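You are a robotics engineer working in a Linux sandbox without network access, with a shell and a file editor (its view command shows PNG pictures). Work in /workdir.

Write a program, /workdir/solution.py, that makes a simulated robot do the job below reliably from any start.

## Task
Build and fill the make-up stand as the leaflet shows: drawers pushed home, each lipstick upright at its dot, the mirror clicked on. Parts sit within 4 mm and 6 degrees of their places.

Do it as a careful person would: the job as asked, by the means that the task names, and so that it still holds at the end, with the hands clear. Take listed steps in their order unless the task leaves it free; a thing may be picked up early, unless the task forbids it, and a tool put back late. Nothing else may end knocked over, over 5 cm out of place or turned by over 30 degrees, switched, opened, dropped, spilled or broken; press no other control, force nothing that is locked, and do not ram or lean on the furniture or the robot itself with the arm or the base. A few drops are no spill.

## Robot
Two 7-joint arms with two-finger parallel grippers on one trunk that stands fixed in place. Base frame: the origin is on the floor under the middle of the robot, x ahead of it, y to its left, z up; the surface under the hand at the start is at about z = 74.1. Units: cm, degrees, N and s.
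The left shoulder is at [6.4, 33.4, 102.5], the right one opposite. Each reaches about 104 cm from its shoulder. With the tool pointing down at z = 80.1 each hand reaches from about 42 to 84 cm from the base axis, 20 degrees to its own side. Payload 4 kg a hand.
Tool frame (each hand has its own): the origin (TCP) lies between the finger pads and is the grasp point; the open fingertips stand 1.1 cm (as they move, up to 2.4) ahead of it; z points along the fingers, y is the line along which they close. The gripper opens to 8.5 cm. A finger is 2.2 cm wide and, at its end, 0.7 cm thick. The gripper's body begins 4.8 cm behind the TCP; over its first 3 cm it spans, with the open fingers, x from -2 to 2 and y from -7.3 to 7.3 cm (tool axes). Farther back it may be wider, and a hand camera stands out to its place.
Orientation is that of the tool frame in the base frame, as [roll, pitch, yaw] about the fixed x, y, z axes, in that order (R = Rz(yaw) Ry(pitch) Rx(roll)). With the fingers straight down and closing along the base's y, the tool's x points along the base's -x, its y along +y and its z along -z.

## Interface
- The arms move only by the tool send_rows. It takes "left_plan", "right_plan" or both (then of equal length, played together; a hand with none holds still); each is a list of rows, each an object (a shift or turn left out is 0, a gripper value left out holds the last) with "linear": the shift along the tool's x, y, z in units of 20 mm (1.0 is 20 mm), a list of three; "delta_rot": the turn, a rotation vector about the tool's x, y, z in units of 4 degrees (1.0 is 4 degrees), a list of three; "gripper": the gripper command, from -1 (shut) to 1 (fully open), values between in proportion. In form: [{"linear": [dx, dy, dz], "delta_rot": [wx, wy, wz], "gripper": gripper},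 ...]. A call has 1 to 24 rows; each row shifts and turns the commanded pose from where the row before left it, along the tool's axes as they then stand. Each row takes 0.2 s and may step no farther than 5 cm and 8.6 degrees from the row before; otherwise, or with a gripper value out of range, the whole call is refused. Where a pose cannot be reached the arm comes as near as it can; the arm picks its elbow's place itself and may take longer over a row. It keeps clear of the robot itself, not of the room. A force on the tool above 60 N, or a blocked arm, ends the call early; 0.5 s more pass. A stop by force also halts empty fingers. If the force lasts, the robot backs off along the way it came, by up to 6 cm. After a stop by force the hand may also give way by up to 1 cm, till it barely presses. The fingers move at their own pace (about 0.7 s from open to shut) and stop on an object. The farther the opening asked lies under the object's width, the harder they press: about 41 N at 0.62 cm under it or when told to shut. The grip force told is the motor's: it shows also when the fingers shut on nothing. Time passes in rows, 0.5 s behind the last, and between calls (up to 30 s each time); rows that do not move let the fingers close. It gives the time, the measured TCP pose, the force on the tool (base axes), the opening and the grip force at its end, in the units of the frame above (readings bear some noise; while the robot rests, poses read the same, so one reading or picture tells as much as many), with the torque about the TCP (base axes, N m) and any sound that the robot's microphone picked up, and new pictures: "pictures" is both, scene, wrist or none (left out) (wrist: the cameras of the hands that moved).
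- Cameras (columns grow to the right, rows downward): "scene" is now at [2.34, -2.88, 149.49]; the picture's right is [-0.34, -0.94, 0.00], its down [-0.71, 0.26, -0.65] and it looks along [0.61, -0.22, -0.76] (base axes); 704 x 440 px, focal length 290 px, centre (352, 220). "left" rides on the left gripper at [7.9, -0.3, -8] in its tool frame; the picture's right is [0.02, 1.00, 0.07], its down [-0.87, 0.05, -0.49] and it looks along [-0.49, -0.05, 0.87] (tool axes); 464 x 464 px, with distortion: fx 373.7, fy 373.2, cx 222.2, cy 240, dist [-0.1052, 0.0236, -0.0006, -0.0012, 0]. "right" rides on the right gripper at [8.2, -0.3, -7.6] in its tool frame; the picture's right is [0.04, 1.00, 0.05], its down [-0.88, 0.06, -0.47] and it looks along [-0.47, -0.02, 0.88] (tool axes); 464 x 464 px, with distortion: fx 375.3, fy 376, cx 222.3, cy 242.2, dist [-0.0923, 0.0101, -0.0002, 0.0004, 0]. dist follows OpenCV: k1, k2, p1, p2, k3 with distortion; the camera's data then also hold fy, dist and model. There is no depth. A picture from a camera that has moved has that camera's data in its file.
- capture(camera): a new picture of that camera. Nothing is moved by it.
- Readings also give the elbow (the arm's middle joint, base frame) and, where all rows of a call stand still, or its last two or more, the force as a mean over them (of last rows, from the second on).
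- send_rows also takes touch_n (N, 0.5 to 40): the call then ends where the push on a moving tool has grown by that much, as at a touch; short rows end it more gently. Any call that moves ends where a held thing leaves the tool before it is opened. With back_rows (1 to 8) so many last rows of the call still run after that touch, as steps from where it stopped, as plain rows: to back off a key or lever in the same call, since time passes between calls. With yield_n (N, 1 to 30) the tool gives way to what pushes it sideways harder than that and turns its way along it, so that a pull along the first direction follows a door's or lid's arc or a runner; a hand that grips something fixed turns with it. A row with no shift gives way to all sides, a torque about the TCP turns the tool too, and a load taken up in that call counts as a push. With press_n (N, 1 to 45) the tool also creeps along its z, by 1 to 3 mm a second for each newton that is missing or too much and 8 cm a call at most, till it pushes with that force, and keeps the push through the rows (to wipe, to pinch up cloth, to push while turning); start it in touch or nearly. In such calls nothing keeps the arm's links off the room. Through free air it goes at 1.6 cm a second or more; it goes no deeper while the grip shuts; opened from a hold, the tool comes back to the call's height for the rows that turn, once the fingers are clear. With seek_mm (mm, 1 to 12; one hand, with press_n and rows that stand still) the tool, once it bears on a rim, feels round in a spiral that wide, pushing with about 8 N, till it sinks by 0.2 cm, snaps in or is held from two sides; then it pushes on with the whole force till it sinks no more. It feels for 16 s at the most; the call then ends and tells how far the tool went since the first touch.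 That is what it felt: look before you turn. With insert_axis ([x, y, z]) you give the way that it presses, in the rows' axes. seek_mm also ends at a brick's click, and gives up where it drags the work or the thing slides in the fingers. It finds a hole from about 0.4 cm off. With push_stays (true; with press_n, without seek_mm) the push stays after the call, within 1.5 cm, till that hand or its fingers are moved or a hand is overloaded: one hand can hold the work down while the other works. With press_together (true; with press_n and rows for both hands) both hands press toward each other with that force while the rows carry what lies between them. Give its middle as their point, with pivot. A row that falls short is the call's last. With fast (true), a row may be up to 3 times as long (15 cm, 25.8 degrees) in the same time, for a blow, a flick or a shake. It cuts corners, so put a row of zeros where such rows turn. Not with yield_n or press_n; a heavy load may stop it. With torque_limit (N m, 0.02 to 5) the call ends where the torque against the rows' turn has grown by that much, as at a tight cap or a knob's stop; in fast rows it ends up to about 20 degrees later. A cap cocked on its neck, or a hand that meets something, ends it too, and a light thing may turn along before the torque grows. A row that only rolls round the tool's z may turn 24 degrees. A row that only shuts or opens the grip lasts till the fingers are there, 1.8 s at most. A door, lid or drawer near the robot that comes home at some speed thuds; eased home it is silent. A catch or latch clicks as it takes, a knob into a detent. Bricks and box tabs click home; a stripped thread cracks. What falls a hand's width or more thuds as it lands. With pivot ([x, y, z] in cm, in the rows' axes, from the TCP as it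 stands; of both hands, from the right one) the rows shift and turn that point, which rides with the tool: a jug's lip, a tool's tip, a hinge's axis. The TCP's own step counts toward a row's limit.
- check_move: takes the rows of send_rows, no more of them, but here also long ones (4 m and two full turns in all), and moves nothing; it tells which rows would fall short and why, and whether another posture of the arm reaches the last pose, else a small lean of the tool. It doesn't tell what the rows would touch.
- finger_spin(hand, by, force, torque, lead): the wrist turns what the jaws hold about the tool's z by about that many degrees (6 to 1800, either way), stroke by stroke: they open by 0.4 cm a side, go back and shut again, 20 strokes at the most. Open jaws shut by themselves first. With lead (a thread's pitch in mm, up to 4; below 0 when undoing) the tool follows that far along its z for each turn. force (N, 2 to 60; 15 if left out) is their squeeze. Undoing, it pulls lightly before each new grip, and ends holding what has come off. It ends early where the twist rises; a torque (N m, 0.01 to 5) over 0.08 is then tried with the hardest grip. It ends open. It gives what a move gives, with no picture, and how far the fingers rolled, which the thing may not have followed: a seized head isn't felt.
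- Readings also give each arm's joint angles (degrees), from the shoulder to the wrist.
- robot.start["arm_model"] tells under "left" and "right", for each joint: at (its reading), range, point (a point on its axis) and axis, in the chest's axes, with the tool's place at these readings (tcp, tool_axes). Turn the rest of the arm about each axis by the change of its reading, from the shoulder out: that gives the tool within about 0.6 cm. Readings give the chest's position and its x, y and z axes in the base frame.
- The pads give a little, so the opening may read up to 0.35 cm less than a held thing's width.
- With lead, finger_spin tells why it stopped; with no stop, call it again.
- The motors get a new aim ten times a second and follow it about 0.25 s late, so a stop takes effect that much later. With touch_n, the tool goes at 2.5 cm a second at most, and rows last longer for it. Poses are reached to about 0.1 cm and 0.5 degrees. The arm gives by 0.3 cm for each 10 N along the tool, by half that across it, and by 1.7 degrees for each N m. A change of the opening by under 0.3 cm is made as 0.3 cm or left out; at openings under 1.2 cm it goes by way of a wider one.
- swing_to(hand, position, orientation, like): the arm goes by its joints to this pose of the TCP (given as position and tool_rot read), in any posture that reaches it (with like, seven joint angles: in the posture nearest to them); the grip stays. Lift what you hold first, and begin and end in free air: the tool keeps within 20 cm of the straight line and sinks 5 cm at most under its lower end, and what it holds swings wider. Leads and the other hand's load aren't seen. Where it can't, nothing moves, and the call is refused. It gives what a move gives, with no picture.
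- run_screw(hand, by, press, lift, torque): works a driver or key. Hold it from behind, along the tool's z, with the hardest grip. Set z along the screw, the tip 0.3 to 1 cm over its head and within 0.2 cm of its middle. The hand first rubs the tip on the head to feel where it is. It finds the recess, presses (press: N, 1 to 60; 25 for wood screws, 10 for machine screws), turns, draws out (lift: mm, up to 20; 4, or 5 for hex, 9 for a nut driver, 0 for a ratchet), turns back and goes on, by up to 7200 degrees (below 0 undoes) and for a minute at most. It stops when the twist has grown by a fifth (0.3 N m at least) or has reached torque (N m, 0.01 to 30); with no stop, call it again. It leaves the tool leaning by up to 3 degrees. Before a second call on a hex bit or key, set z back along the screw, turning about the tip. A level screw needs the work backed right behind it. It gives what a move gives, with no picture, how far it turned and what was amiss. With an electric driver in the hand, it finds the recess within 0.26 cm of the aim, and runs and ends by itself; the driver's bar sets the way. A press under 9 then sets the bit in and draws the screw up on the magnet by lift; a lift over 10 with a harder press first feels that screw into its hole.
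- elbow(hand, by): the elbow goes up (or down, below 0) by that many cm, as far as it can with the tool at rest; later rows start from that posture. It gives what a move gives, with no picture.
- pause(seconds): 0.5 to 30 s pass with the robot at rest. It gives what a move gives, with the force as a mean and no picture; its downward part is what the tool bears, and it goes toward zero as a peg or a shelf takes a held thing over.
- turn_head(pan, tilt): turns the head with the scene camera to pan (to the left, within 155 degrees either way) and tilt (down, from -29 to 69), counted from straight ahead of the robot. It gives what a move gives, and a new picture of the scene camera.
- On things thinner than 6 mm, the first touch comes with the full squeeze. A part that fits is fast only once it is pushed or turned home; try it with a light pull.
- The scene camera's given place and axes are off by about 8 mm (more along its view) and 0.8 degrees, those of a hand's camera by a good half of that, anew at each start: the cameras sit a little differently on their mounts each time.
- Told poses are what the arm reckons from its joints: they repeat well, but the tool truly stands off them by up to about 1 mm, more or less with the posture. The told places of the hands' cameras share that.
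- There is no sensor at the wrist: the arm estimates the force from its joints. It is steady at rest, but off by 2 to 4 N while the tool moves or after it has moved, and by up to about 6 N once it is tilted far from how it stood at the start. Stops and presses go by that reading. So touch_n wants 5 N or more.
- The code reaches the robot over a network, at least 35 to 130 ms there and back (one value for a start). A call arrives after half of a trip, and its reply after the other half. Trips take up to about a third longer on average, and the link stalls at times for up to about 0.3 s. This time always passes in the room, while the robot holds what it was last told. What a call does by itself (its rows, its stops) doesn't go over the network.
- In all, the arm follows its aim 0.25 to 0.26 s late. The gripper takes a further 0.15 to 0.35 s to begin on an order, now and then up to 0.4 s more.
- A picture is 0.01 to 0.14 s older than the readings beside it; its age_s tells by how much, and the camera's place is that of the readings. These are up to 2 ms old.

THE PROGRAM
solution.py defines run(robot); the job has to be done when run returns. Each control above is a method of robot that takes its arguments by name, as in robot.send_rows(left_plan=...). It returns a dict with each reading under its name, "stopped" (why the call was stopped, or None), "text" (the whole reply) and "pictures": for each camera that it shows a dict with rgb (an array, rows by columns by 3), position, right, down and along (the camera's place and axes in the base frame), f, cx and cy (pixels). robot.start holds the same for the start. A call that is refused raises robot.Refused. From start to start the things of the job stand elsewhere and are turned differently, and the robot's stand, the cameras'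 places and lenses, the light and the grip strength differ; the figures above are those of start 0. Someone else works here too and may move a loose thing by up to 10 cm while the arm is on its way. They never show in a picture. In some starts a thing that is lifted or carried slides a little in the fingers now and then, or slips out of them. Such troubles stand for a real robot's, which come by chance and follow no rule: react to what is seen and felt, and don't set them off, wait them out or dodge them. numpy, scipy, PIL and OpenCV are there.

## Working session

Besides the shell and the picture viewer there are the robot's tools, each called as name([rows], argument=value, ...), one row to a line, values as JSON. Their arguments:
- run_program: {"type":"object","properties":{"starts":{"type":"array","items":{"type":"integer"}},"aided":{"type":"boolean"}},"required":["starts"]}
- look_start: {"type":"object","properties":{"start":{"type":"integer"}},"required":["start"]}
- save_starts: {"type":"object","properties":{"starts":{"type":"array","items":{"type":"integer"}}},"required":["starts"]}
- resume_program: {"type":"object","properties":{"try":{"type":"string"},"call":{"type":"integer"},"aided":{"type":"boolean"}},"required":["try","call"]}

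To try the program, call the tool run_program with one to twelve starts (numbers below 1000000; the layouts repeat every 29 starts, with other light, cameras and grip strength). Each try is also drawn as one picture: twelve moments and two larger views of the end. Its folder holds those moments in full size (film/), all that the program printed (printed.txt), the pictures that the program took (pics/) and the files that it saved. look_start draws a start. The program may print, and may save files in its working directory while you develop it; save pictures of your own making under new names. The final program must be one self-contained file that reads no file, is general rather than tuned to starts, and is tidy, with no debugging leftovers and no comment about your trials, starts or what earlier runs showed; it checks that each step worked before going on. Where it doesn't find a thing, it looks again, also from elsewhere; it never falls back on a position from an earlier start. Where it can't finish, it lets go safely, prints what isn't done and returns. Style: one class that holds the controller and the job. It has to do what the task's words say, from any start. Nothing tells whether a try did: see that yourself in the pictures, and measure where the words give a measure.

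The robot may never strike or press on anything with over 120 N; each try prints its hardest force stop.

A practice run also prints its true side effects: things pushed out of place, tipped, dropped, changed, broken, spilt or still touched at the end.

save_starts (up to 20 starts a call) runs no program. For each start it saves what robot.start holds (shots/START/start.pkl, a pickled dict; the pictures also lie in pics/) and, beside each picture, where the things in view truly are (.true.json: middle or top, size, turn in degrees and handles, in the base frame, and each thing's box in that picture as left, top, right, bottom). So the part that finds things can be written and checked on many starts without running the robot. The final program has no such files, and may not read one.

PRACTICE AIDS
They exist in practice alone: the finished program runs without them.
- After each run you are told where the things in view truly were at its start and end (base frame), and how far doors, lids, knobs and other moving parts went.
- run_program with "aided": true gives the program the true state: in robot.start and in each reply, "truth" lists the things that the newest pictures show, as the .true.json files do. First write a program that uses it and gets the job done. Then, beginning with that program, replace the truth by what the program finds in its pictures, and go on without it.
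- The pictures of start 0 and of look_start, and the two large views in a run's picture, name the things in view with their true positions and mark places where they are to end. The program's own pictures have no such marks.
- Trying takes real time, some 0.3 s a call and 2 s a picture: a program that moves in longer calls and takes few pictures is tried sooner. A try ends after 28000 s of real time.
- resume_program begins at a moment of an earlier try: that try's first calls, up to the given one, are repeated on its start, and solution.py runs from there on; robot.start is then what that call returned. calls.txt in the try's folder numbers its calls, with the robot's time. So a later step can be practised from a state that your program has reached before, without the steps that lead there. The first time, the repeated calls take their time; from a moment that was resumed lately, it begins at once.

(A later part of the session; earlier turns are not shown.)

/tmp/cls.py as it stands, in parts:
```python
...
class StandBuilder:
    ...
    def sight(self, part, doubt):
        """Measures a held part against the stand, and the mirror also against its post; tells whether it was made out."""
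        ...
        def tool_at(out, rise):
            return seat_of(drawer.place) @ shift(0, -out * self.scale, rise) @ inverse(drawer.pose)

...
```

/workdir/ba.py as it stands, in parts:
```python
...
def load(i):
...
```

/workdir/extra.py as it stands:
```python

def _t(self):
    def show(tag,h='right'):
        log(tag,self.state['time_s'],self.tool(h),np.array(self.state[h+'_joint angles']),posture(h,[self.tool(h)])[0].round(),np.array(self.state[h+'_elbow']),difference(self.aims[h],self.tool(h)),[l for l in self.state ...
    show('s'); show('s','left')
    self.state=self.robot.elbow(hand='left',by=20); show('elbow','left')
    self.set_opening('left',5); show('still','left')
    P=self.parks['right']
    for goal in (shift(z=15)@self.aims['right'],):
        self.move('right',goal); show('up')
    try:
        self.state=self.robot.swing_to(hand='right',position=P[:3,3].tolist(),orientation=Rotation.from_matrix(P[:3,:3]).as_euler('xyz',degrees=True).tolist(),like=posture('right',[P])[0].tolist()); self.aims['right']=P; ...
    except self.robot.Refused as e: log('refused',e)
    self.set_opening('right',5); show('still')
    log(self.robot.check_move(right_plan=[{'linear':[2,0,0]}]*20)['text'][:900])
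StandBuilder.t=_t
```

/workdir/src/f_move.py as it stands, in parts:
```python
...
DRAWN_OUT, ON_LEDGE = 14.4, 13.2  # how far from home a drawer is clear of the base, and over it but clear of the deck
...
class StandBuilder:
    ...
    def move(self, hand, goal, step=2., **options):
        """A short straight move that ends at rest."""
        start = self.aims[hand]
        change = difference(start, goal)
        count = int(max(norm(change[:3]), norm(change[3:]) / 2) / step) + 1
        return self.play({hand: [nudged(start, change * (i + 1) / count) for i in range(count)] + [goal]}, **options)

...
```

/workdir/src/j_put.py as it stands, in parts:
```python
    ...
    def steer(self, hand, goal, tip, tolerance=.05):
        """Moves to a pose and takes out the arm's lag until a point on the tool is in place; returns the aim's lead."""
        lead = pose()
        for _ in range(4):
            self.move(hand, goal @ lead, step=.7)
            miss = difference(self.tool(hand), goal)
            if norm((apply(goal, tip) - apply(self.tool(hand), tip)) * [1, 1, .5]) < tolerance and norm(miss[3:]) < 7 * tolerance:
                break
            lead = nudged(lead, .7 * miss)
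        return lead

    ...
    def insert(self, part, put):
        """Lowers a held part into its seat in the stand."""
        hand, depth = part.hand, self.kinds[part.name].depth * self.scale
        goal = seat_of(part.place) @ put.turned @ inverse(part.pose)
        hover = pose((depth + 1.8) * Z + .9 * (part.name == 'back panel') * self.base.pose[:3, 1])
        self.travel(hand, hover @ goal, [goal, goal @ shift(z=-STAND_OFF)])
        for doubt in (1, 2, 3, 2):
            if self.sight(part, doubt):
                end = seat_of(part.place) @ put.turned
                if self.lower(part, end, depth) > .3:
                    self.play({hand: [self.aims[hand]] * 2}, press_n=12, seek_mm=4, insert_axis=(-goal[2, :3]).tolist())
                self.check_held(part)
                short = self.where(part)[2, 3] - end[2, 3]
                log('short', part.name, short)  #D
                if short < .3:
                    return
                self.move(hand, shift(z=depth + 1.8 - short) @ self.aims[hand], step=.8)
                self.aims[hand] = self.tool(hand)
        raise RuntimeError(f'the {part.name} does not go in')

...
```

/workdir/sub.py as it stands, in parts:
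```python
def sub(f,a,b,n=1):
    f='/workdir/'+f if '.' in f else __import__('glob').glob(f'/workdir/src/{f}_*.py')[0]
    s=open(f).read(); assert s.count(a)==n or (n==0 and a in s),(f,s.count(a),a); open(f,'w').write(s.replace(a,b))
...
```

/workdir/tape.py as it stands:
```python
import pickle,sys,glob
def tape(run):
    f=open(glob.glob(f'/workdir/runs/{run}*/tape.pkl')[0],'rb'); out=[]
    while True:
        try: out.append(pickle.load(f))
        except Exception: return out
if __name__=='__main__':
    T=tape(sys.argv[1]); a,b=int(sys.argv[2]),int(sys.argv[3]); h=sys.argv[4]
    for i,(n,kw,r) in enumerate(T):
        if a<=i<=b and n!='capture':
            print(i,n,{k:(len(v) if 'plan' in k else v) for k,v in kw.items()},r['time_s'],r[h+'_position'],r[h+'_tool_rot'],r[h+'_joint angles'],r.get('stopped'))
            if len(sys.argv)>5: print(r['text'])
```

```bash
cd /workdir && cat src/d_edge.py src/e_find.py
```

```text
# ---------------------------------------------------------------- fitting shapes to the edges in pictures

def told_camera(picture):
    axes = np.array([picture['right'], picture['down'], picture['along']]).T
    return pose(picture['position'], Rotation.from_matrix(axes).as_matrix())


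def make_view(name, picture, mount, tools, hands):
    """A picture with all that is needed to place it; mount and error are the corrections to its told pose."""
    return Record(name=name, rgb=picture['rgb'], told=told_camera(picture), mount=mount, tools=tools, hands=hands,
                  error=Record(pose=pose()), centre=np.array([picture['cx'], picture['cy']]) - .5,
                  focal=np.array([picture['f'], picture.get('fy', picture['f'])]), lens=picture.get('dist', [0] * 5),
                  smooth=cv2.GaussianBlur(picture['rgb'].astype(np.float32), (0, 0), .7), tones=None)


def camera_of(view, subject=None):
    """The camera's pose; the arm's error plays no part for what rides on the camera's own hand."""
    frame = view.told @ view.mount.pose
    return frame if subject is not None and subject.hand == view.name else frame @ view.error.pose


def placed(subject, view):
    return view.tools[subject.hand] @ subject.pose if subject.hand else subject.pose


def project(view, camera, points):
    local = (points - camera[:3, 3]) @ camera[:3, :3]
    depth = np.maximum(local[..., 2], 1e-3)
    x, y = local[..., 0] / depth, local[..., 1] / depth
    k1, k2, p1, p2, k3 = view.lens
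    r = np.minimum(x * x + y * y, 1.6)
    gain = 1 + r * (k1 + r * (k2 + r * k3)) + np.clip(2 * (p1 * y + p2 * x), -.02, .02)
    return np.stack([x * gain + p2 * r, y * gain + p1 * r], -1) * view.focal + view.centre


def inside(view, pixels, border=3):
    return ((pixels > border) & (pixels < np.array(view.rgb.shape[1::-1]) - 1 - border)).all(-1)


def sample(image, pixels):
    grid = np.clip(pixels, -9, 9999).astype(np.float32)
    values = cv2.remap(image, grid.reshape(len(grid), -1, 2), None, cv2.INTER_LINEAR, borderMode=cv2.BORDER_REPLICATE)
    return values.reshape(pixels.shape[:-1] + image.shape[2:])


def unhidden(eye, points, blockers):
    """Which points an eye sees past the blockers, given as (shape, pose, margin)."""
    seen, rays = np.ones(len(points), bool), unit(points - eye)
    for body, frame, margin in blockers:
        towards = apply(frame, body.centre) - eye
        near = seen & (towards @ towards - (rays @ towards) ** 2 < body.radius ** 2)
        if near.any():
            back = inverse(frame)
            seen[near] = ~hidden_by(body, apply(back, eye), apply(back, points[near]), margin)
    return seen


def visible(view, points, things, subject=None):
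    camera = camera_of(view, subject)
    seen = inside(view, project(view, camera, points))
    if seen.any():
        blockers = [(item, -.04) for item in things] + [(hand, .12) for hand in view.hands if hand is not subject]
        seen[seen] = unhidden(camera[:3, 3], points[seen], [(item.shape, placed(item, view), m) for item, m in blockers])
    return seen


def sighting(view, subject, others):
    """The edge points of a thing that a view should show."""
    body, frame = subject.shape, placed(subject, view)
    to_eye = apply(inverse(frame), camera_of(view, subject)[:3, 3]) - body.points
    level = to_eye * [1, 1, 0]
    lean = np.minimum(abs(body.radii) / (norm(level, axis=1) + 1e-9), 1)[:, None]
    points = (body.points + abs(body.radii)[:, None] * lean * unit(level)
              + body.radii[:, None] * np.sqrt(1 - lean ** 2) * np.cross(Z, unit(level)))
    pixels_per_cm = view.focal[0] / norm(to_eye, axis=1)
    widths = (body.faces @ unit(to_eye)[:, :, None])[..., 0].min(1) * pixels_per_cm
    crease = widths > 0
    spacing = EDGE_STEP * pixels_per_cm * norm(np.cross(body.tangents, unit(to_eye)), axis=1)
    keep = ~(crease & (widths < 3)) & (lean[:, 0] < .7) & ((points[:, 2] > subject.sunk) | (subject.sunk == 0))
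    keep &= visible(view, apply(frame, points), [subject] + [o for o in others if o is not subject], subject)
    weights = np.where(crease, .5, 1) * np.minimum(spacing / 4, 1)
    return Record(view=view, subject=subject, index=np.flatnonzero(keep), points=points[keep],
                  tangents=body.tangents[keep], weights=weights[keep])


def sightings(views, subjects, others=()):
    found = [sighting(view, subject, others) for view in views for subject in subjects]
    return [seen for seen in found if len(seen.points) > 3]


def finger_sightings(views):
    return [sighting(view, view.hands[0], ()) for view in views]


def scan(seen, reach):
    """Samples how strong the picture's edges are across each edge point, in half pixels to either side."""
    view = seen.view
    frame, camera = placed(seen.subject, view), camera_of(view, seen.subject)
    seen.world = apply(frame, seen.points)
    pixels = project(view, camera, seen.world + .01 * np.array([0 * X, X, Y, Z])[:, None])
    seen.pixels, slopes = pixels[0], (pixels[1:] - pixels[0]) / .01
    along = unit(np.einsum('ink,ni->nk', slopes, seen.tangents @ frame[:3, :3].T))
    seen.across = along[:, ::-1] * [1, -1]
    seen.gain = np.einsum('ink,nk->ni', slopes, seen.across)
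    steps = np.arange(-2 * reach - 1, 2 * reach + 2) / 2
    track = seen.pixels[:, None] + steps[:, None] * seen.across[:, None]
    colours = sum(sample(view.smooth, track + side * along[:, None]) for side in (-1.3, 0, 1.3)) / 3
    seen.contrast = cv2.GaussianBlur(norm(colours[:, 2:] - colours[:, :-2], axis=2), (5, 1), .9)


def match(seen, tolerance):
    """Finds the offset, in pixels, from each edge point to the picture's edge that suits it best."""
    reach = int(2.5 * tolerance + 2)
    scan(seen, reach)
    before, here, after = seen.contrast[:, :-2], seen.contrast[:, 1:-1], seen.contrast[:, 2:]
    peak = (here >= before) & (here > after)
    offsets = (np.arange(1 - 2 * reach, 2 * reach) + (before - after) / np.minimum(2 * (before + after) - 4 * here, -1e-6)) / 2
    strength = peak * here ** 2 / (here ** 2 + 6. ** 2)
    best = (strength * here ** .3 * np.exp(-.5 * np.minimum((offsets / tolerance) ** 2, 50))).argmax(1)[:, None]
    seen.strength = np.take_along_axis(strength, best, 1)[:, 0]
    seen.offsets = np.take_along_axis(offsets * peak, best, 1)[:, 0]


def leverage(seen, frame):
    """Pixels that each edge point moves for a step of the given frame."""
    moments = np.cross(seen.world - frame[:3, 3], seen.gain)
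    return np.c_[seen.gain @ frame[:3, :3], np.radians(moments) @ frame[:3, :3]]


def normal_equations(all_seen, free, tolerance, extra=None, extras=0):
    """Least-squares terms of the matched edges; free lists (record, spread of its six steps, expected pose)."""
    slots = {id(record): 6 * i + np.arange(6) for i, (record, _, _) in enumerate(free)}
    prior = np.r_[np.concatenate([np.maximum(spread, 1e-4) for _, spread, _ in free]) ** -2, np.ones(extras)]
    matrix = np.diag(prior)
    vector = prior * np.r_[np.concatenate([difference(r.pose, expected) for r, _, expected in free]), np.zeros(extras)]
    for seen in all_seen:
        match(seen, tolerance)
        view, subject = seen.view, seen.subject
        by_camera = -leverage(seen, camera_of(view, subject))
        movers = [(subject, leverage(seen, placed(subject, view))), (view.mount, by_camera)]
        movers += [(view.error, by_camera)] if subject.hand != view.name else []
        blocks = [(slots[id(record)], block) for record, block in movers if id(record) in slots]
        blocks += [(6 * len(free) + np.arange(extras), extra(seen))] if extras else []
        columns, jacobian = np.concatenate([b[0] for b in blocks]), np.hstack([b[1] for b in blocks])
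        weights = seen.weights * seen.strength / (1 + (seen.offsets / tolerance) ** 2) ** 2 / tolerance ** 2
        matrix[np.ix_(columns, columns)] += jacobian.T * weights @ jacobian
        vector[columns] += jacobian.T @ (weights * seen.offsets)
    return matrix, vector


def adjust(all_seen, free, tolerances=(2.5, 1.5, 1., .8, .8), extra=None, extras=0):
    """Moves the free poses until the edges agree; returns the last step and its covariance."""
    for tolerance in tolerances:
        matrix, vector = normal_equations(all_seen, free, tolerance, extra, extras)
        step = np.linalg.solve(matrix, vector)
        for i, (record, _, _) in enumerate(free):
            record.pose = nudged(record.pose, step[6 * i:])
    return step, np.linalg.inv(matrix)


def search(all_seen, record, spread, moves):
    """Moves a pose to where most edges are met, anywhere within its spread; moves gives the pixels per step."""
    spread, rows = np.asarray(spread, float), []
    for seen in all_seen:
        scan(seen, 1)
    typical = np.concatenate([norm(moves(seen) * spread, axis=1) for seen in all_seen])
    reach, stride = int(np.clip(3 * np.percentile(typical, 90), 4, 70)), 1 + len(typical) // 350
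    for seen in all_seen:
        scan(seen, reach)
        rows.append(np.c_[moves(seen), seen.weights[:, None] * seen.contrast / (seen.contrast + 15)][::stride])
    rows = np.vstack(rows).astype(np.float32)
    levers, profiles = rows[:, :6], np.pad(rows[:, 6:], ((0, 0), (1, 1)))
    starts = np.arange(len(rows)) * profiles.shape[1] + 2 * reach + 1
    random = np.random.default_rng(0)
    best = np.zeros((1, 6))
    for width, count in ((1.1, 4000), (.35, 2000), (.15, 1500), (.06, 1000)):
        blurred = cv2.GaussianBlur(profiles, (0, 1), max(.25 * width * np.median(typical), .6), sigmaY=.01).ravel()
        steps = np.vstack([best, best[np.arange(count) % len(best)] + width * random.normal(size=(count, 6))])
        offsets = np.rint((2 * steps * spread).astype(np.float32) @ levers.T).astype(np.int32)
        scores = blurred[starts + np.clip(offsets, -2 * reach - 1, 2 * reach + 1)].sum(1)
        scores *= 1 - .004 * (steps ** 2 @ (spread > 0))
        best = steps[np.argsort(-scores)[:count // 60]]
    record.pose = nudged(record.pose, best[0] * spread)


def support(all_seen):
    """The share of the expected edges that the pictures show, and how much of them should be in sight."""
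    met = total = 0.
    for seen in all_seen:
        match(seen, 1.)
        met += (seen.weights * seen.strength * np.exp(-.5 * (seen.offsets / 1.2) ** 2)).sum()
        total += seen.weights.sum()
    return met / max(total, 1e-9), total


def fit(subject, views, spread, others=(), wide=True):
    """Fits a thing's pose to the views; returns its support, the amount in sight and the pose's covariance."""
    free = [(subject, np.asarray(spread, float), subject.pose)]
    all_seen = sightings(views, [subject], others)
    if wide and all_seen:
        search(all_seen, subject, spread, lambda seen: leverage(seen, placed(subject, seen.view)))
        adjust(all_seen, free, (2.,))
        all_seen = sightings(views, [subject], others)
    _, covariance = adjust(all_seen, free, (1.5, 1., .8, .8))
    return Record(covariance=covariance, **dict(zip(('support', 'amount'), support(all_seen))))


# ---------------------------------------------------------------- finding things by their colours
# A colour is told against the table's: log ratios of red to green and of green to blue, and log brightness.

COLOURS = {  # name: (middle, spread)
    'table': ((0, 0, -.1), (.07, .08, .25)), 'white': ((.03, .05, .45), (.08, .1, .17)),
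    'dark': ((.28, .22, -.6), (.13, .12, .35)), 'pale': ((.2, .45, .42), (.12, .14, .2)),
    'wood': ((.25, .52, 0), (.14, .22, .5)), 'brass': ((.26, .7, -.3), (.15, .27, .5)),
    'gleam': ((.26, .7, -.3), (.15, .27, .5)),
    'pink': ((.42, .01, .15), (.14, .09, .35)), 'sable': ((.3, .23, -.26), (.1, .1, .3)),
    'cream': ((.13, .22, .3), (.1, .1, .3)), 'teal': ((-.75, 0, -.4), (.3, .14, .35)),
    'ruby': ((1.34, -.16, 0), (.3, .2, .35)), 'rose': ((.48, -.17, .15), (.14, .1, .35)),
    'coral': ((.62, .55, .25), (.15, .17, .3)), 'plum': ((.54, -.63, -.34), (.2, .2, .35)),
    'cocoa': ((.45, .28, -.53), (.14, .13, .3)), 'onyx': ((.05, .03, -1.25), (.14, .14, .3))}
CELL = .4
GRID_ORIGIN, GRID_CELLS = np.array([20., -90.]), (248, 464)


def cells_of(points):
    return tuple(np.clip(np.rint((points[:, :2] - GRID_ORIGIN) / CELL), 0, np.array(GRID_CELLS) - 1).astype(int).T)


def table_colour(views, height):
    """The commonest colour that one camera sees at the table's height, as log RGB."""
    points = np.stack(np.meshgrid(np.arange(50., 90), np.arange(-45., 50), height), -1).reshape(-1, 3)
    logs = np.log(4 + np.vstack([sample(view.smooth, project(view, camera_of(view), points))[visible(view, points, [])]
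                                 for view in views]))
    hues = logs - logs.mean(1, keepdims=True)
    alike = max((norm(hues - hue, axis=1) < .05 for hue in hues[::len(hues) // 200 + 1]), key=np.sum)
    return hues[alike].mean(0) + np.median(logs[alike].mean(1))


def uncovered(view, things):
    """A mask of the pixels that show neither a hand nor one of the things."""
    mask, camera = np.ones(view.rgb.shape[:2], np.float32), camera_of(view)
    for blocker in list(things) + view.hands:
        corners = apply(placed(blocker, view), blocker.shape.corners)
        for pixels in project(view, camera, corners[apply(inverse(camera), corners)[..., 2].min(1) > 1]):
            cv2.fillConvexPoly(mask, cv2.convexHull(np.clip(pixels, -3000, 3000).astype(np.int32)), 0)
    return cv2.erode(mask, np.ones((3, 3)))


def tones(view):
    """A view's colours against the table's, with the fall of the light over the picture taken out."""
    if view.tones is None:
        red, green, blue = cv2.split(np.log(view.smooth + 4) - view.mount.table.astype(np.float32))
        level = np.maximum(np.maximum(red, green), blue)
        bare = (np.hypot(red - green, green - blue) < .1) * (abs(level) < .8) * uncovered(view, [])
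        sums = cv2.GaussianBlur(cv2.resize(np.dstack([bare * level, bare]), (29, 29), interpolation=cv2.INTER_AREA), (0, 0), 3)
        level -= cv2.resize(sums[..., 0] / (sums[..., 1] + .03), level.shape[::-1])
        view.tones = np.dstack([red - green, green - blue, level])
    return view.tones


def likeness(values, colour):
    """How surely each of the tones is that colour, rather than the table's, a rival's or some other."""
    def closeness(name):
        middle, spread = np.float32(COLOURS[name])
        return np.exp(-.5 * np.minimum((values - middle) ** 2 @ spread ** -2, 50))

    rivals = SHADES if colour in SHADES else ('gleam', 'dark') if colour == 'gleam' else (colour,)
    return closeness(colour) / (sum(map(closeness, rivals)) + closeness('table') + .02)


def layer_maker(views, known, height, area=1, doubt=.6):
    """Returns a function that maps, over an area of the table, where all views show a colour at a height above it."""
    masks = [uncovered(view, known) for view in views]
    knots = GRID_ORIGIN + CELL * (8 * np.stack(np.indices(np.array(GRID_CELLS) // 8), -1) + 3.5)

    @functools.lru_cache(maxsize=None)
    def pictures(colour):
        return [np.dstack([likeness(tones(view), colour) * mask, mask]) for view, mask in zip(views, masks)]

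    @functools.lru_cache(maxsize=None)
    def layer(colour, z):
        points = np.dstack([knots, np.full(knots.shape[:2], height + z)])
        grids = [np.clip(project(view, camera_of(view), points), -9999, 9999).astype(np.float32) for view in views]
        sums = sum(cv2.remap(picture, cv2.resize(grid, GRID_CELLS[::-1]), None, cv2.INTER_LINEAR)
                   for grid, picture in zip(grids, pictures(colour)))
        return area * sums[..., 0] / (sums[..., 1] + doubt)

    return layer


def table_area(views, height):
    """The cells that lie on the table top."""
    bare = np.uint8(layer_maker(views, [], height, doubt=.05)('table', 0) > .42)
    bare = cv2.morphologyEx(bare, cv2.MORPH_OPEN, np.ones((7, 7)))
    count, labels, stats, _ = cv2.connectedComponentsWithStats(bare)
    patches = [label for label in range(1, count) if stats[label, cv2.CC_STAT_AREA] > .15 * bare.sum()]
    return cv2.fillConvexPoly(0 * bare, cv2.convexHull(cv2.findNonZero(np.uint8(np.isin(labels, patches)))), 1)


def spread_out(points, count):
    """So many of the points that lie far from each other."""
    chosen, distances = [], np.full(len(points), np.inf)
    for _ in range(min(count, len(points))):
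        chosen.append(distances.argmax())
        distances = np.minimum(distances, norm(points - points[chosen[-1]], axis=1))
    return points[chosen]


def marks_of(body, stance, sunk):
    """Weighted points at which a shape so standing shows each of its colours, and points beside it where it doesn't."""
    points, normals = apply(stance, body.skin), body.normals @ stance[:3, :3].T
    looks = np.select([(body.colours == 'wood') & (normals[:, 2] > .7), body.colours == 'brass'], ['pale', 'gleam'], body.colours)
    usable = (looks != '') & (body.skin[:, 2] >= sunk) & (normals[:, 2] > np.where(np.isin(looks, ('wood', 'white')), .4, -.4))
    colours, counts = np.unique(looks[usable], return_counts=True)
    marks = []
    for colour, share in zip(colours, np.sqrt(counts) / np.sqrt(counts).sum()):
        own = usable & (looks == colour)
        beside = np.vstack([points[own] + apply(turn(Z, angle), X) for angle in range(0, 360, 45)])
        beside = beside[KDTree(points[own, :2]).query(beside[:, :2])[0] > .9]
        for places, weight in (((points - .2 * normals)[own], share), (beside, -.8 * share)):
            places = spread_out(places, int(40 * share) + 1)
            marks += [Record(place=place, colour=colour, weight=np.float32(weight / len(places))) for place in places]
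    return marks


def proposals(marks, period, layer, area):
    """Yields the level poses in an area at which the marks are met best, each with its score."""
    places = np.array([mark.place for mark in marks])
    rows, columns = np.nonzero(area)
    corner = np.array([rows.min(), columns.min()])
    area = area[corner[0]:rows.max() + 1, corner[1]:columns.max() + 1]
    layers = [mark.weight * np.pad(layer(mark.colour, round(mark.place[2] / .7) * .7), 90) for mark in marks]
    yaws = np.arange(0, period, min(15., 45 / norm(places[:, :2], axis=1).max()))
    scores = np.zeros((len(yaws),) + area.shape, np.float32)
    for score, yaw in zip(scores, yaws):
        for (i, j), padded in zip(np.rint(apply(turn(Z, yaw), places)[:, :2] / CELL).astype(int) + corner + 90, layers):
            score += padded[i:i + area.shape[0], j:j + area.shape[1]]
        score *= area
    while True:
        k, i, j = np.unravel_index(scores.argmax(), scores.shape)
        yield scores[k, i, j], shift(*(GRID_ORIGIN + CELL * (corner + (i, j)))) @ turn(Z, yaws[k])
        scores[abs(wrapped(yaws - yaws[k], period)) < 25, max(i - 4, 0):i + 5, max(j - 4, 0):j + 5] = 0


def colour_match(subject, views, others):
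    """How well the views show each of a thing's colours where it should be; a colour out of sight counts as doubtful."""
    body = subject.shape
    _, labels, counts = np.unique(body.colours, return_inverse=True, return_counts=True)
    picks = np.flatnonzero(~np.isin(body.colours, ('', 'white')) & (body.skin[:, 2] >= subject.sunk)
                           & (np.random.default_rng(0).random(len(labels)) < 250 / counts[labels]))
    found = {colour: [.2] for colour in body.colours[picks]}
    for view in views if found else ():
        frame, camera = placed(subject, view), camera_of(view, subject)
        points = apply(frame, body.skin[picks])
        seen = (body.normals[picks] @ frame[:3, :3].T * unit(camera[:3, 3] - points)).sum(1) > .3
        seen &= visible(view, points, [subject] + [other for other in others if other is not subject], subject)
        for colour in set(body.colours[picks][seen]):
            pixels = project(view, camera, points[seen & (body.colours[picks] == colour)])
            found[colour].extend(likeness(sample(tones(view), pixels), colour))
    return np.prod([np.mean(values) ** (1 / len(found)) for values in found.values()])
```

```bash
cd /workdir && cat sub.py && sed -n 1,200p dev.py | cut -c1-220
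```

```text
def sub(f,a,b,n=1):
    f='/workdir/'+f if '.' in f else __import__('glob').glob(f'/workdir/src/{f}_*.py')[0]
    s=open(f).read(); assert s.count(a)==n or (n==0 and a in s),(f,s.count(a),a); open(f,'w').write(s.replace(a,b))
def redef(f,name,text):
    """replace a function or method by name"""
    import re,glob
    f=glob.glob(f'/workdir/src/{f}_*.py')[0]; L=open(f).read().split('\n')
    i=[k for k,l in enumerate(L) if re.match(r'( {4})?def '+name+r'\(',l)]; assert len(i)==1,(name,i); i=i[0]
    ind=len(L[i])-len(L[i].lstrip()); j=i+1
    while j<len(L) and (not L[j].strip() or len(L[j])-len(L[j].lstrip())>ind): j+=1
    while not L[j-1].strip(): j-=1
    new=text.strip('\n').split('\n') if text.strip() else []
    if not new:
        while j<len(L) and not L[j].strip(): j+=1
    open(f,'w').write('\n'.join(L[:i]+new+L[j:]))
import glob,pickle,time,sys
for _f in sorted(glob.glob('/workdir/src/[a-e]_*.py')): exec(compile(open(_f).read(),_f,'exec'))
open('/tmp/cls.py','w').write(''.join(open(f).read() for f in sorted(glob.glob('/workdir/src/[f-m]_*.py'))))
for _f in ('/tmp/cls.py','/workdir/src/z_log.py'): exec(compile(open(_f).read(),_f,'exec'))
def wire(im,view,body,F,k=1,col=(0,255,255)):
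    C=camera_of(view)
    for P in apply(F,body.corners):
        if apply(inverse(C),P)[:,2].min()>1: cv2.polylines(im,[cv2.convexHull((project(view,C,P)*k).astype(np.int32))],True,col,1,cv2.LINE_AA)
def sheet(ims,cols,f='/workdir/v/a.jpg'):
    ims=list(ims)
    while len(ims)%cols: ims.append(0*ims[0])
    cv2.imwrite(f,np.vstack([np.hstack(ims[i:i+cols]) for i in range(0,len(ims),cols)]),[1,92])
def ray(v,u):
    K=np.array([[v.focal[0],0,v.centre[0]],[0,v.focal[1],v.centre[1]],[0,0,1]])
    x=cv2.undistortPoints(np.array([[u]],float),K,np.array(v.lens,float))[0,0];C=camera_of(v);return C[:3,3],unit(C[:3,:3]@np.r_[x,1])
def plan_map(p,extra=()):
    im=cv2.cvtColor(np.uint8(p.table*110),8)
    def put(P,col):
        c=np.clip(np.rint((P[:,:2]-GRID_ORIGIN)/CELL).astype(int),0,np.array(GRID_CELLS)-1); im[c[:,0],c[:,1]]=col
    put(p.holders,(0,0,255))
    for t in p.things: put(apply(p.where(t),t.shape.skin),{'post':(0,255,0),'mirror':(255,0,255)}.get(t.name,(0,255,255)))
    for P,col in extra: put(P,col)
    return im[::-1,::-1].copy()
from tape import tape
class Replay:
    """plays back a recorded run; raises EOFError where the calls differ"""
    class Refused(Exception): pass
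    def __init__(self,run):
        self.T=tape(run); self.i=0; self.start=self.dec(self.T[0][2])
    def dec(self,r): return dict(r,pictures={k:dict(p,rgb=cv2.imdecode(p['rgb'],1)) for k,p in r['pictures'].items()})
    def __getattr__(self,name):
        def call(**kw):
            self.i+=1; LOG.calls=self.i
            if self.i>=len(self.T) or self.T[self.i][0]!=name: raise EOFError((self.i,name))
            return self.dec(self.T[self.i][2])
        return call
def tape_views(p,run,upto=9999):
    """all views of a run, made for builder p"""
    R=Replay(run); out=[]; keep=p.state,p.robot; p.robot=R
    for i,(n,kw,r) in enumerate(R.T[:upto+1]):
        if n=='capture': R.i=i-1; v=p.picture(kw['camera']); v.call=i; out.append(v)
        else: p.state=r
    p.state,p.robot=keep; return out
def world(run):
    R=Replay(run); p=StandBuilder(R); p.__dict__.update(pickle.load(open(glob.glob(f'/workdir/runs/{run}*/world.pkl')[0],'rb'))); return p
def old_world(i):
    import vt
    D=vt.survey(i,'010' if i in (9,25) else '011'); p=StandBuilder(Record(start=D[0])); p.__dict__.update(pickle.load(open(f'/workdir/w/{i}.pkl','rb'))); V=[]
    for s in D[1:]:
        p.state=s; p.robot.capture=lambda camera: p.state; V+=[p.picture(h) for h in SIDES]
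    return p,V
def crops(p,V,t,centre=None,half=None,n=8,size=200,draw=True):
    """zoomed crops of a thing in the views that show it"""
    c=apply(placed(t,V[0]),t.shape.centre if centre is None else centre); half=half or t.shape.radius*1.1; out=[]
    for v in sorted(V,key=lambda v:norm(v.told[:3,3]-c)):
        if t.hand: c=apply(placed(t,v),t.shape.centre if centre is None else centre)
        C=camera_of(v,t)
        if inside(v,project(v,C,c)) and visible(v,c[None],[])[0] or t.hand:
            u=project(v,C,c); r=half*v.focal[0]/norm(C[:3,3]-c); k=size/2/r
            M=np.array([[k,0,size/2-k*u[0]],[0,k,size/2-k*u[1]]]); im=cv2.warpAffine(np.uint8(255*(v.rgb[:,:,::-1]/255)**.8),M,(size,size),flags=cv2.INTER_CUBIC)
            for s in sightings([v],[t],p.things) if draw else ():
                match(s,1.)
                for q,o,w in zip(s.pixels,s.offsets,s.strength): cv2.circle(im,tuple(np.rint((M@np.r_[q,1])*8).astype(int).tolist()),8,(0,255,0) if abs(o)<1.2 and w>.4 else (0,0,255),-1,cv2.LINE_AA,3)
            out.append(im)
    return (out+[np.zeros((size,size,3),np.uint8)]*n)[:n]
def offline(i,run):
    p=StandBuilder(Replay(run)); p.__dict__.update(pickle.load(open(f'/workdir/w/{i}.pkl','rb'))); return p,tape_views(p,run,60)
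def ready(f):
    """a builder from a saved world, with the present kinds, as after the survey"""
    d=pickle.load(open(f,'rb')); p=StandBuilder.__new__(StandBuilder); p.__dict__.update(d); s=p.scale; p.kinds=all_kinds(); p.scale=1.; p.resize(s)
    p.things=[t for t in p.things if t]
    for t in p.things: t.shape=p.kinds[t.name].shape
    p.holders=p.holders[KDTree([item.pose[:2, 3] for item in p.things if p.kinds[item.name].stance[2, 3]]).query(p.holders[:,:2])[0] < 6]
    p.stand=[]; p.way=p.plan=None; p.lost=[]; p.heard=''; p.dots_read=False
    for t in p.things: t.stays=False
    if 'margins' not in d:
        patch=cv2.fillConvexPoly(0*p.table,cv2.convexHull(np.int32(cells_of(p.obstacles(p.loose('leaflet')))).T[:,::-1].copy()),1); p.margins=CELL*cv2.distanceTransform(patch|p.table&cv2.dilate(patch,np.ones((70,70))),cv
    p.size_grips(); p.stand=[p.base]; p.places=[]; p.lay_out_places(); p.settled=False; return p
def draw_plan(p,way=(),k=3.2):
    im=np.zeros((int(75*k),int(150*k),3),np.uint8); px=lambda P:np.int32(np.c_[(80-P[:,1])*k,(105-P[:,0])*k])
    for u in px(GRID_ORIGIN+CELL*np.argwhere(p.margins>0)): cv2.circle(im,tuple(u.tolist()),1,(60,60,60),-1)
    for t,P in p.floor_plan():
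        for u in px(P): cv2.circle(im,tuple(u.tolist()),1,(0,0,255) if not t else (255,150,255) if p.movable(t) else (0,200,200),-1)
    for F,col in zip([p.base.pose]+list(way[-1:]),((255,255,255),(0,255,0))):
        for A in (FOOTPRINT,FORECOURT): cv2.polylines(im,[px(apply(F,np.array([(A[0,i],A[1,j],0) for i,j in ((0,0),(0,1),(1,1),(1,0))])*p.scale))],True,col,2 if A is FOOTPRINT else 1)
    for h in SIDES: cv2.circle(im,tuple(px(shoulder(h)[None])[0].tolist()),int(70*k),(255,120,0))
    return im
def load_fits(run):
    out=[]
    with open(glob.glob(f'/workdir/runs/{run}*/fits.pkl')[0],'rb') as f:
        while True:
            try: out.append(pickle.load(f))
            except EOFError: return out
_K={}
def revive(d):
    """(builder-like record, views, items) of a saved fit, with the present shapes"""
    if d['scale'] not in _K:
        _K[d['scale']]=all_kinds()
        for n,k in _K[d['scale']].items(): rescale(k.shape,1 if n=='leaflet' else d['scale'])
    p=StandBuilder.__new__(StandBuilder); p.kinds=_K[d['scale']]; p.scale=d['scale']; p.height=d['height']; p.things=[]
    for n,F,h,s in d['things']: t=thing(n,p.kinds[n].shape,F,h); t.sunk=s; p.things.append(t)
    V=[]
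    for v in d['views']:
        v=Record(**vars(v)); v.rgb=cv2.imdecode(v.rgb,1); v.smooth=cv2.GaussianBlur(v.rgb.astype(np.float32),(0,0),.7); v.hands=[thing('hand',hand_shape(round(o,2)),pose(),h) for h,o in v.hands]; V.append(v)
    return p,V,[p.things[i] for i in d['items']]
def fit_at(run,call): return revive([d for d in load_fits(run) if d['call']==call][0])
```

```bash
cd /workdir && python - <<'E'
from sub import *
sub('j','''        for _ in range(4):
            self.sight(drawer)
            self.move(hand, tool_at(ON_LEDGE, .6)''','''        for doubt in (1, 2, 3, 2):
            if not self.sight(drawer, doubt):
                continue
            self.move(hand, tool_at(ON_LEDGE, .6)''')
E
python build.py; ls shots | tr '\n' ' '; ls shots/3 shots/3/pics; cat tr.py; python -c "
import json;d=json.load(open('/workdir/shots/3/pics/000_scene.true.json'));print(type(d));print(json.dumps(d)[:3500])"
```

```text
2065 lines
0 1 10 11 12 13 14 15 16 17 18 19 2 20 21 22 23 24 25 26 27 28 29 3 30 4 5 58 6 7 8 9 shots/3:
pics
start.pkl

shots/3/pics:
000_left.json
000_left.png
000_left.true.json
000_right.json
000_right.png
000_right.true.json
000_scene.json
000_scene.png
000_scene.true.json
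import json, pickle, numpy as np
def truth(i):
    seen={}
    for c in ['scene','left','right']:
        for t in json.load(open(f'/workdir/shots/{i}/pics/000_{c}.true.json'))['things']:
            t.pop('box',0); seen[(t['name'],tuple(t.get('centre',[])))]=t
    return list(seen.values())
if __name__=='__main__':
  names=set()
  for i in range(29):
    T=truth(i); s=f'{i:2d} '
    for t in T:
        names.add(t['name'])
        k={'make-up stand base':'B','white back panel':'W','pink drawer':'D','top deck':'T','black powder brush':'br'}.get(t['name'])
        if k=='B': s+=f"L{t['size'][0]} z{t['foot_top_z'][0]} "
        if k: s+=f"{k}({t['centre'][0]:.0f},{t['centre'][1]:.0f},{t['yaw']:.0f}) "
    print(s)
  print(names)
<class 'dict'>
{"time_s": 0.0, "things": [{"name": "make-up stand base", "centre": [72.0, -0.1, 74.8], "size": [25.3, 14.4, 1.3], "yaw": -87.0, "tilt": 0, "foot_top_z": [74.1, 75.4], "box": [321, 191, 402, 226]}, {"name": "upright panel", "centre": [75.0, 46.1, 78.0], "size": [0.8, 11.5, 7.1], "yaw": 78.0, "tilt": 0, "foot_top_z": [74.5, 81.5], "box": [210, 176, 227, 206]}, {"name": "upright panel", "centre": [74.2, 42.3, 78.0], "size": [0.8, 11.5, 7.1], "yaw": 78.0, "tilt": 0, "foot_top_z": [74.5, 81.5], "box": [221, 173, 241, 208]}, {"name": "upright panel", "centre": [73.3, 38.6, 78.0], "size": [0.8, 11.5, 7.1], "yaw": 78.0, "tilt": 0, "foot_top_z": [74.5, 81.5], "box": [231, 193, 244, 211]}, {"name": "white back panel", "centre": [75.8, 49.8, 77.6], "size": [23.0, 0.6, 6.3], "yaw": 168.0, "tilt": 0, "foot_top_z": [74.5, 80.7], "box": [188, 167, 223, 217]}, {"name": "pink drawer", "centre": [53.3, 7.8, 76.7], "size": [10.3, 13.4, 5.3], "yaw": -66.0, "tilt": 0, "foot_top_z": [74.1, 79.3], "box": [307, 223, 354, 274]}, {"name": "pink drawer", "centre":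 [71.8, 25.8, 76.7], "size": [10.3, 13.4, 5.3], "yaw": -13.0, "tilt": 0, "foot_top_z": [74.1, 79.3], "box": [254, 181, 302, 220]}, {"name": "top deck", "centre": [74.5, -37.0, 75.9], "size": [25.3, 13.4, 3.5], "yaw": 76.0, "tilt": 0, "foot_top_z": [74.1, 77.6], "box": [431, 188, 513, 232]}, {"name": "ruby lipstick", "centre": [56.8, -6.8, 77.5], "size": [1.8, 1.8, 6.9], "yaw": -132.0, "tilt": 0, "foot_top_z": [74.1, 81.0], "box": [378, 231, 387, 250]}, {"name": "rose lipstick", "centre": [63.1, -18.2, 77.5], "size": [1.8, 1.8, 6.9], "yaw": -139.0, "tilt": 0, "foot_top_z": [74.1, 81.0], "box": [415, 217, 425, 234]}, {"name": "coral lipstick", "centre": [63.8, -32.9, 77.5], "size": [1.8, 1.8, 6.9], "yaw": 57.0, "tilt": 0, "foot_top_z": [74.1, 81.0], "box": [466, 218, 475, 236]}, {"name": "plum lipstick", "centre": [62.1, -44.4, 77.5], "size": [1.8, 1.8, 6.9], "yaw": 23.0, "tilt": 0, "foot_top_z": [74.1, 81.0], "box": [502, 224, 517, 242]}, {"name": "cocoa lipstick", "centre": [56.8, -16.6, 77.5], "size": [1.8, 1.8, 6.9], "yaw": -79.0, "tilt": 0, "foot_top_z": [74.1, 81.0], "box": [412, 233, 422, 252]}, {"name": "onyx lipstick", "centre": [60.2, -30.4, 77.5], "size": [1.8, 1.8, 6.9], "yaw": -50.0, "tilt": 0, "foot_top_z": [74.1, 81.0], "box": [456, 226, 469, 245]}, {"name": "black powder brush", "centre": [51.6, -12.1, 80.9], "size": [2.6, 2.6, 12.8], "yaw": -61.0, "tilt": 0, "foot_top_z": [74.5, 87.3], "box": [399, 234, 411, 260]}, {"name": "teal shadow brush", "centre": [49.0, -31.1, 80.1], "size": [1.2, 1.2, 11.3], "yaw": -165.0, "tilt": 0, "foot_top_z": [74.5, 85.8], "box": [469, 251, 484, 272]}]}
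```

run_program(starts=[14,24])

```text
start 14: the program ran to its end; ended at 992 s after 572 calls; force stops 0; side effects: none; picture: runs/028_start14/film.png
truly, at the start (base frame, cm): make-up stand base middle [56.1, 1.5, 74.1], turned -20.0 degrees; upright panel middle [70.4, 40.5, 77.5], turned 79.0 degrees; upright panel middle [70.8, 38.0, 77.5], turned 75.0 degrees; upright panel middle [68.9, 32.7, 77.5], turned 79.0 degrees; white back panel middle [71.2, 44.4, 77.1], turned -11.0 degrees; pink drawer middle [46.7, 23.6, 76.2], turned -97.0 degrees; pink drawer middle [71.3, 16.8, 76.2], turned -164.0 degrees; top deck middle [85.2, -15.6, 75.3], turned 123.0 degrees; ruby lipstick middle [60.4, -44.9, 77.0], turned -110.0 degrees; rose lipstick middle [62.5, -16.3, 77.0], turned -115.0 degrees; coral lipstick middle [44.7, -30.0, 77.0], turned 61.0 degrees; plum lipstick middle [61.5, -32.4, 77.0], turned -134.0 degrees; cocoa lipstick middle [57.2, -19.9, 77.0], turned 51.0 degrees; onyx lipstick middle [49.1, -18.6, 77.0], turned 126.0 degrees; black powder brush middle [42.1, -18.9, 80.5], turned 159.0 degrees; teal shadow brush middle [41.1, -23.3, 79.7], turned -134.0 degrees
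truly, at the end (base frame, cm): make-up stand base middle [53.4, -1.5, 74.1], turned -110.0 degrees; upright panel middle [53.5, -1.5, 77.7], turned 71.0 degrees; upright panel middle [49.6, -12.6, 77.7], turned 70.0 degrees; upright panel middle [57.4, 9.6, 77.7], turned -110.0 degrees; pink drawer middle [50.7, -6.8, 77.6], turned -110.0 degrees; pink drawer middle [54.7, 4.3, 77.6], turned -110.0 degrees; top deck middle [53.9, -1.6, 82.5], turned -109.0 degrees; ruby lipstick middle [56.6, 7.0, 85.5], turned -55.0 degrees; rose lipstick middle [55.4, 3.6, 85.5], turned -149.0 degrees; coral lipstick middle [54.1, 0.2, 85.5], turned 131.0 degrees; plum lipstick middle [53.0, -3.2, 85.5], turned -139.0 degrees; cocoa lipstick middle [51.8, -6.5, 85.5], turned 61.0 degrees; onyx lipstick middle [50.7, -10.0, 85.5], turned 166.0 degrees; black powder brush middle [61.7, 6.2, 88.2], turned 20.0 degrees; teal shadow brush middle [60.2, 2.0, 87.4], turned -94.0 degrees; teal shadow brush middle [56.6, -8.5, 87.4], turned -130.0 degrees
The stand is built and filled.
calls 572 real 891

start 24: the program ran to its end; ended at 978 s after 468 calls; force stops 0; side effects: none; picture: runs/028_start24/film.png
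truly, at the start (base frame, cm): make-up stand base middle [54.5, 14.9, 74.1], turned -175.0 degrees; upright panel middle [58.2, 58.5, 77.2], turned 120.0 degrees; upright panel middle [62.2, 54.8, 77.2], turned 123.0 degrees; upright panel middle [64.2, 51.7, 77.2], turned 123.0 degrees; white back panel middle [58.2, 61.1, 76.8], turned -147.0 degrees; pink drawer middle [46.1, 31.0, 76.0], turned -102.0 degrees; pink drawer middle [62.6, 33.0, 76.0], turned -72.0 degrees; top deck middle [78.7, -13.7, 75.1], turned 90.0 degrees; ruby lipstick middle [62.8, -33.6, 76.7], turned 159.0 degrees; rose lipstick middle [60.8, -3.3, 76.7], turned -72.0 degrees; coral lipstick middle [66.8, -28.5, 76.7], turned -25.0 degrees; plum lipstick middle [53.8, -3.8, 76.7], turned -46.0 degrees; cocoa lipstick middle [62.5, -16.7, 76.7], turned 137.0 degrees; onyx lipstick middle [60.6, -21.5, 76.7], turned 111.0 degrees; black powder brush middle [45.3, -3.6, 80.0], turned 77.0 degrees; teal shadow brush middle [45.8, -7.7, 79.2], turned -153.0 degrees
truly, at the end (base frame, cm): make-up stand base middle [54.5, 14.9, 74.1], turned -175.0 degrees; upright panel middle [65.4, 15.7, 77.4], turned 5.0 degrees; upright panel middle [43.6, 13.8, 77.4], turned 5.0 degrees; upright panel middle [54.5, 14.8, 77.4], turned 5.0 degrees; pink drawer middle [46.1, 31.0, 76.0], turned -102.0 degrees; pink drawer middle [62.6, 33.0, 76.0], turned -72.0 degrees; top deck middle [54.5, 14.4, 81.8], turned -175.0 degrees; ruby lipstick middle [62.8, -33.6, 76.7], turned 159.0 degrees; rose lipstick middle [60.8, -3.3, 76.7], turned -72.0 degrees; coral lipstick middle [66.8, -28.5, 76.7], turned -25.0 degrees; plum lipstick middle [53.8, -3.8, 76.7], turned -46.0 degrees; cocoa lipstick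 middle [62.5, -16.7, 76.7], turned 137.0 degrees; onyx lipstick middle [60.6, -21.5, 76.7], turned 111.0 degrees; black powder brush middle [45.3, -3.6, 80.0], turned 77.0 degrees; teal shadow brush middle [45.8, -7.7, 79.2], turned -153.0 degrees; teal shadow brush middle [46.8, -16.0, 79.2], turned 45.0 degrees
Mishap: the deck is nowhere to be seen.
Mishap: the deck is nowhere to be seen.
Mishap: the deck does not go in.
Mishap: the deck does not sit right.
Not done: drawer, drawer, ruby lipstick, rose lipstick, coral lipstick, plum lipstick, cocoa lipstick, onyx lipstick, powder brush, powder brush, shadow brush, shadow brush, post, mirror.
calls 468 real 1033
```

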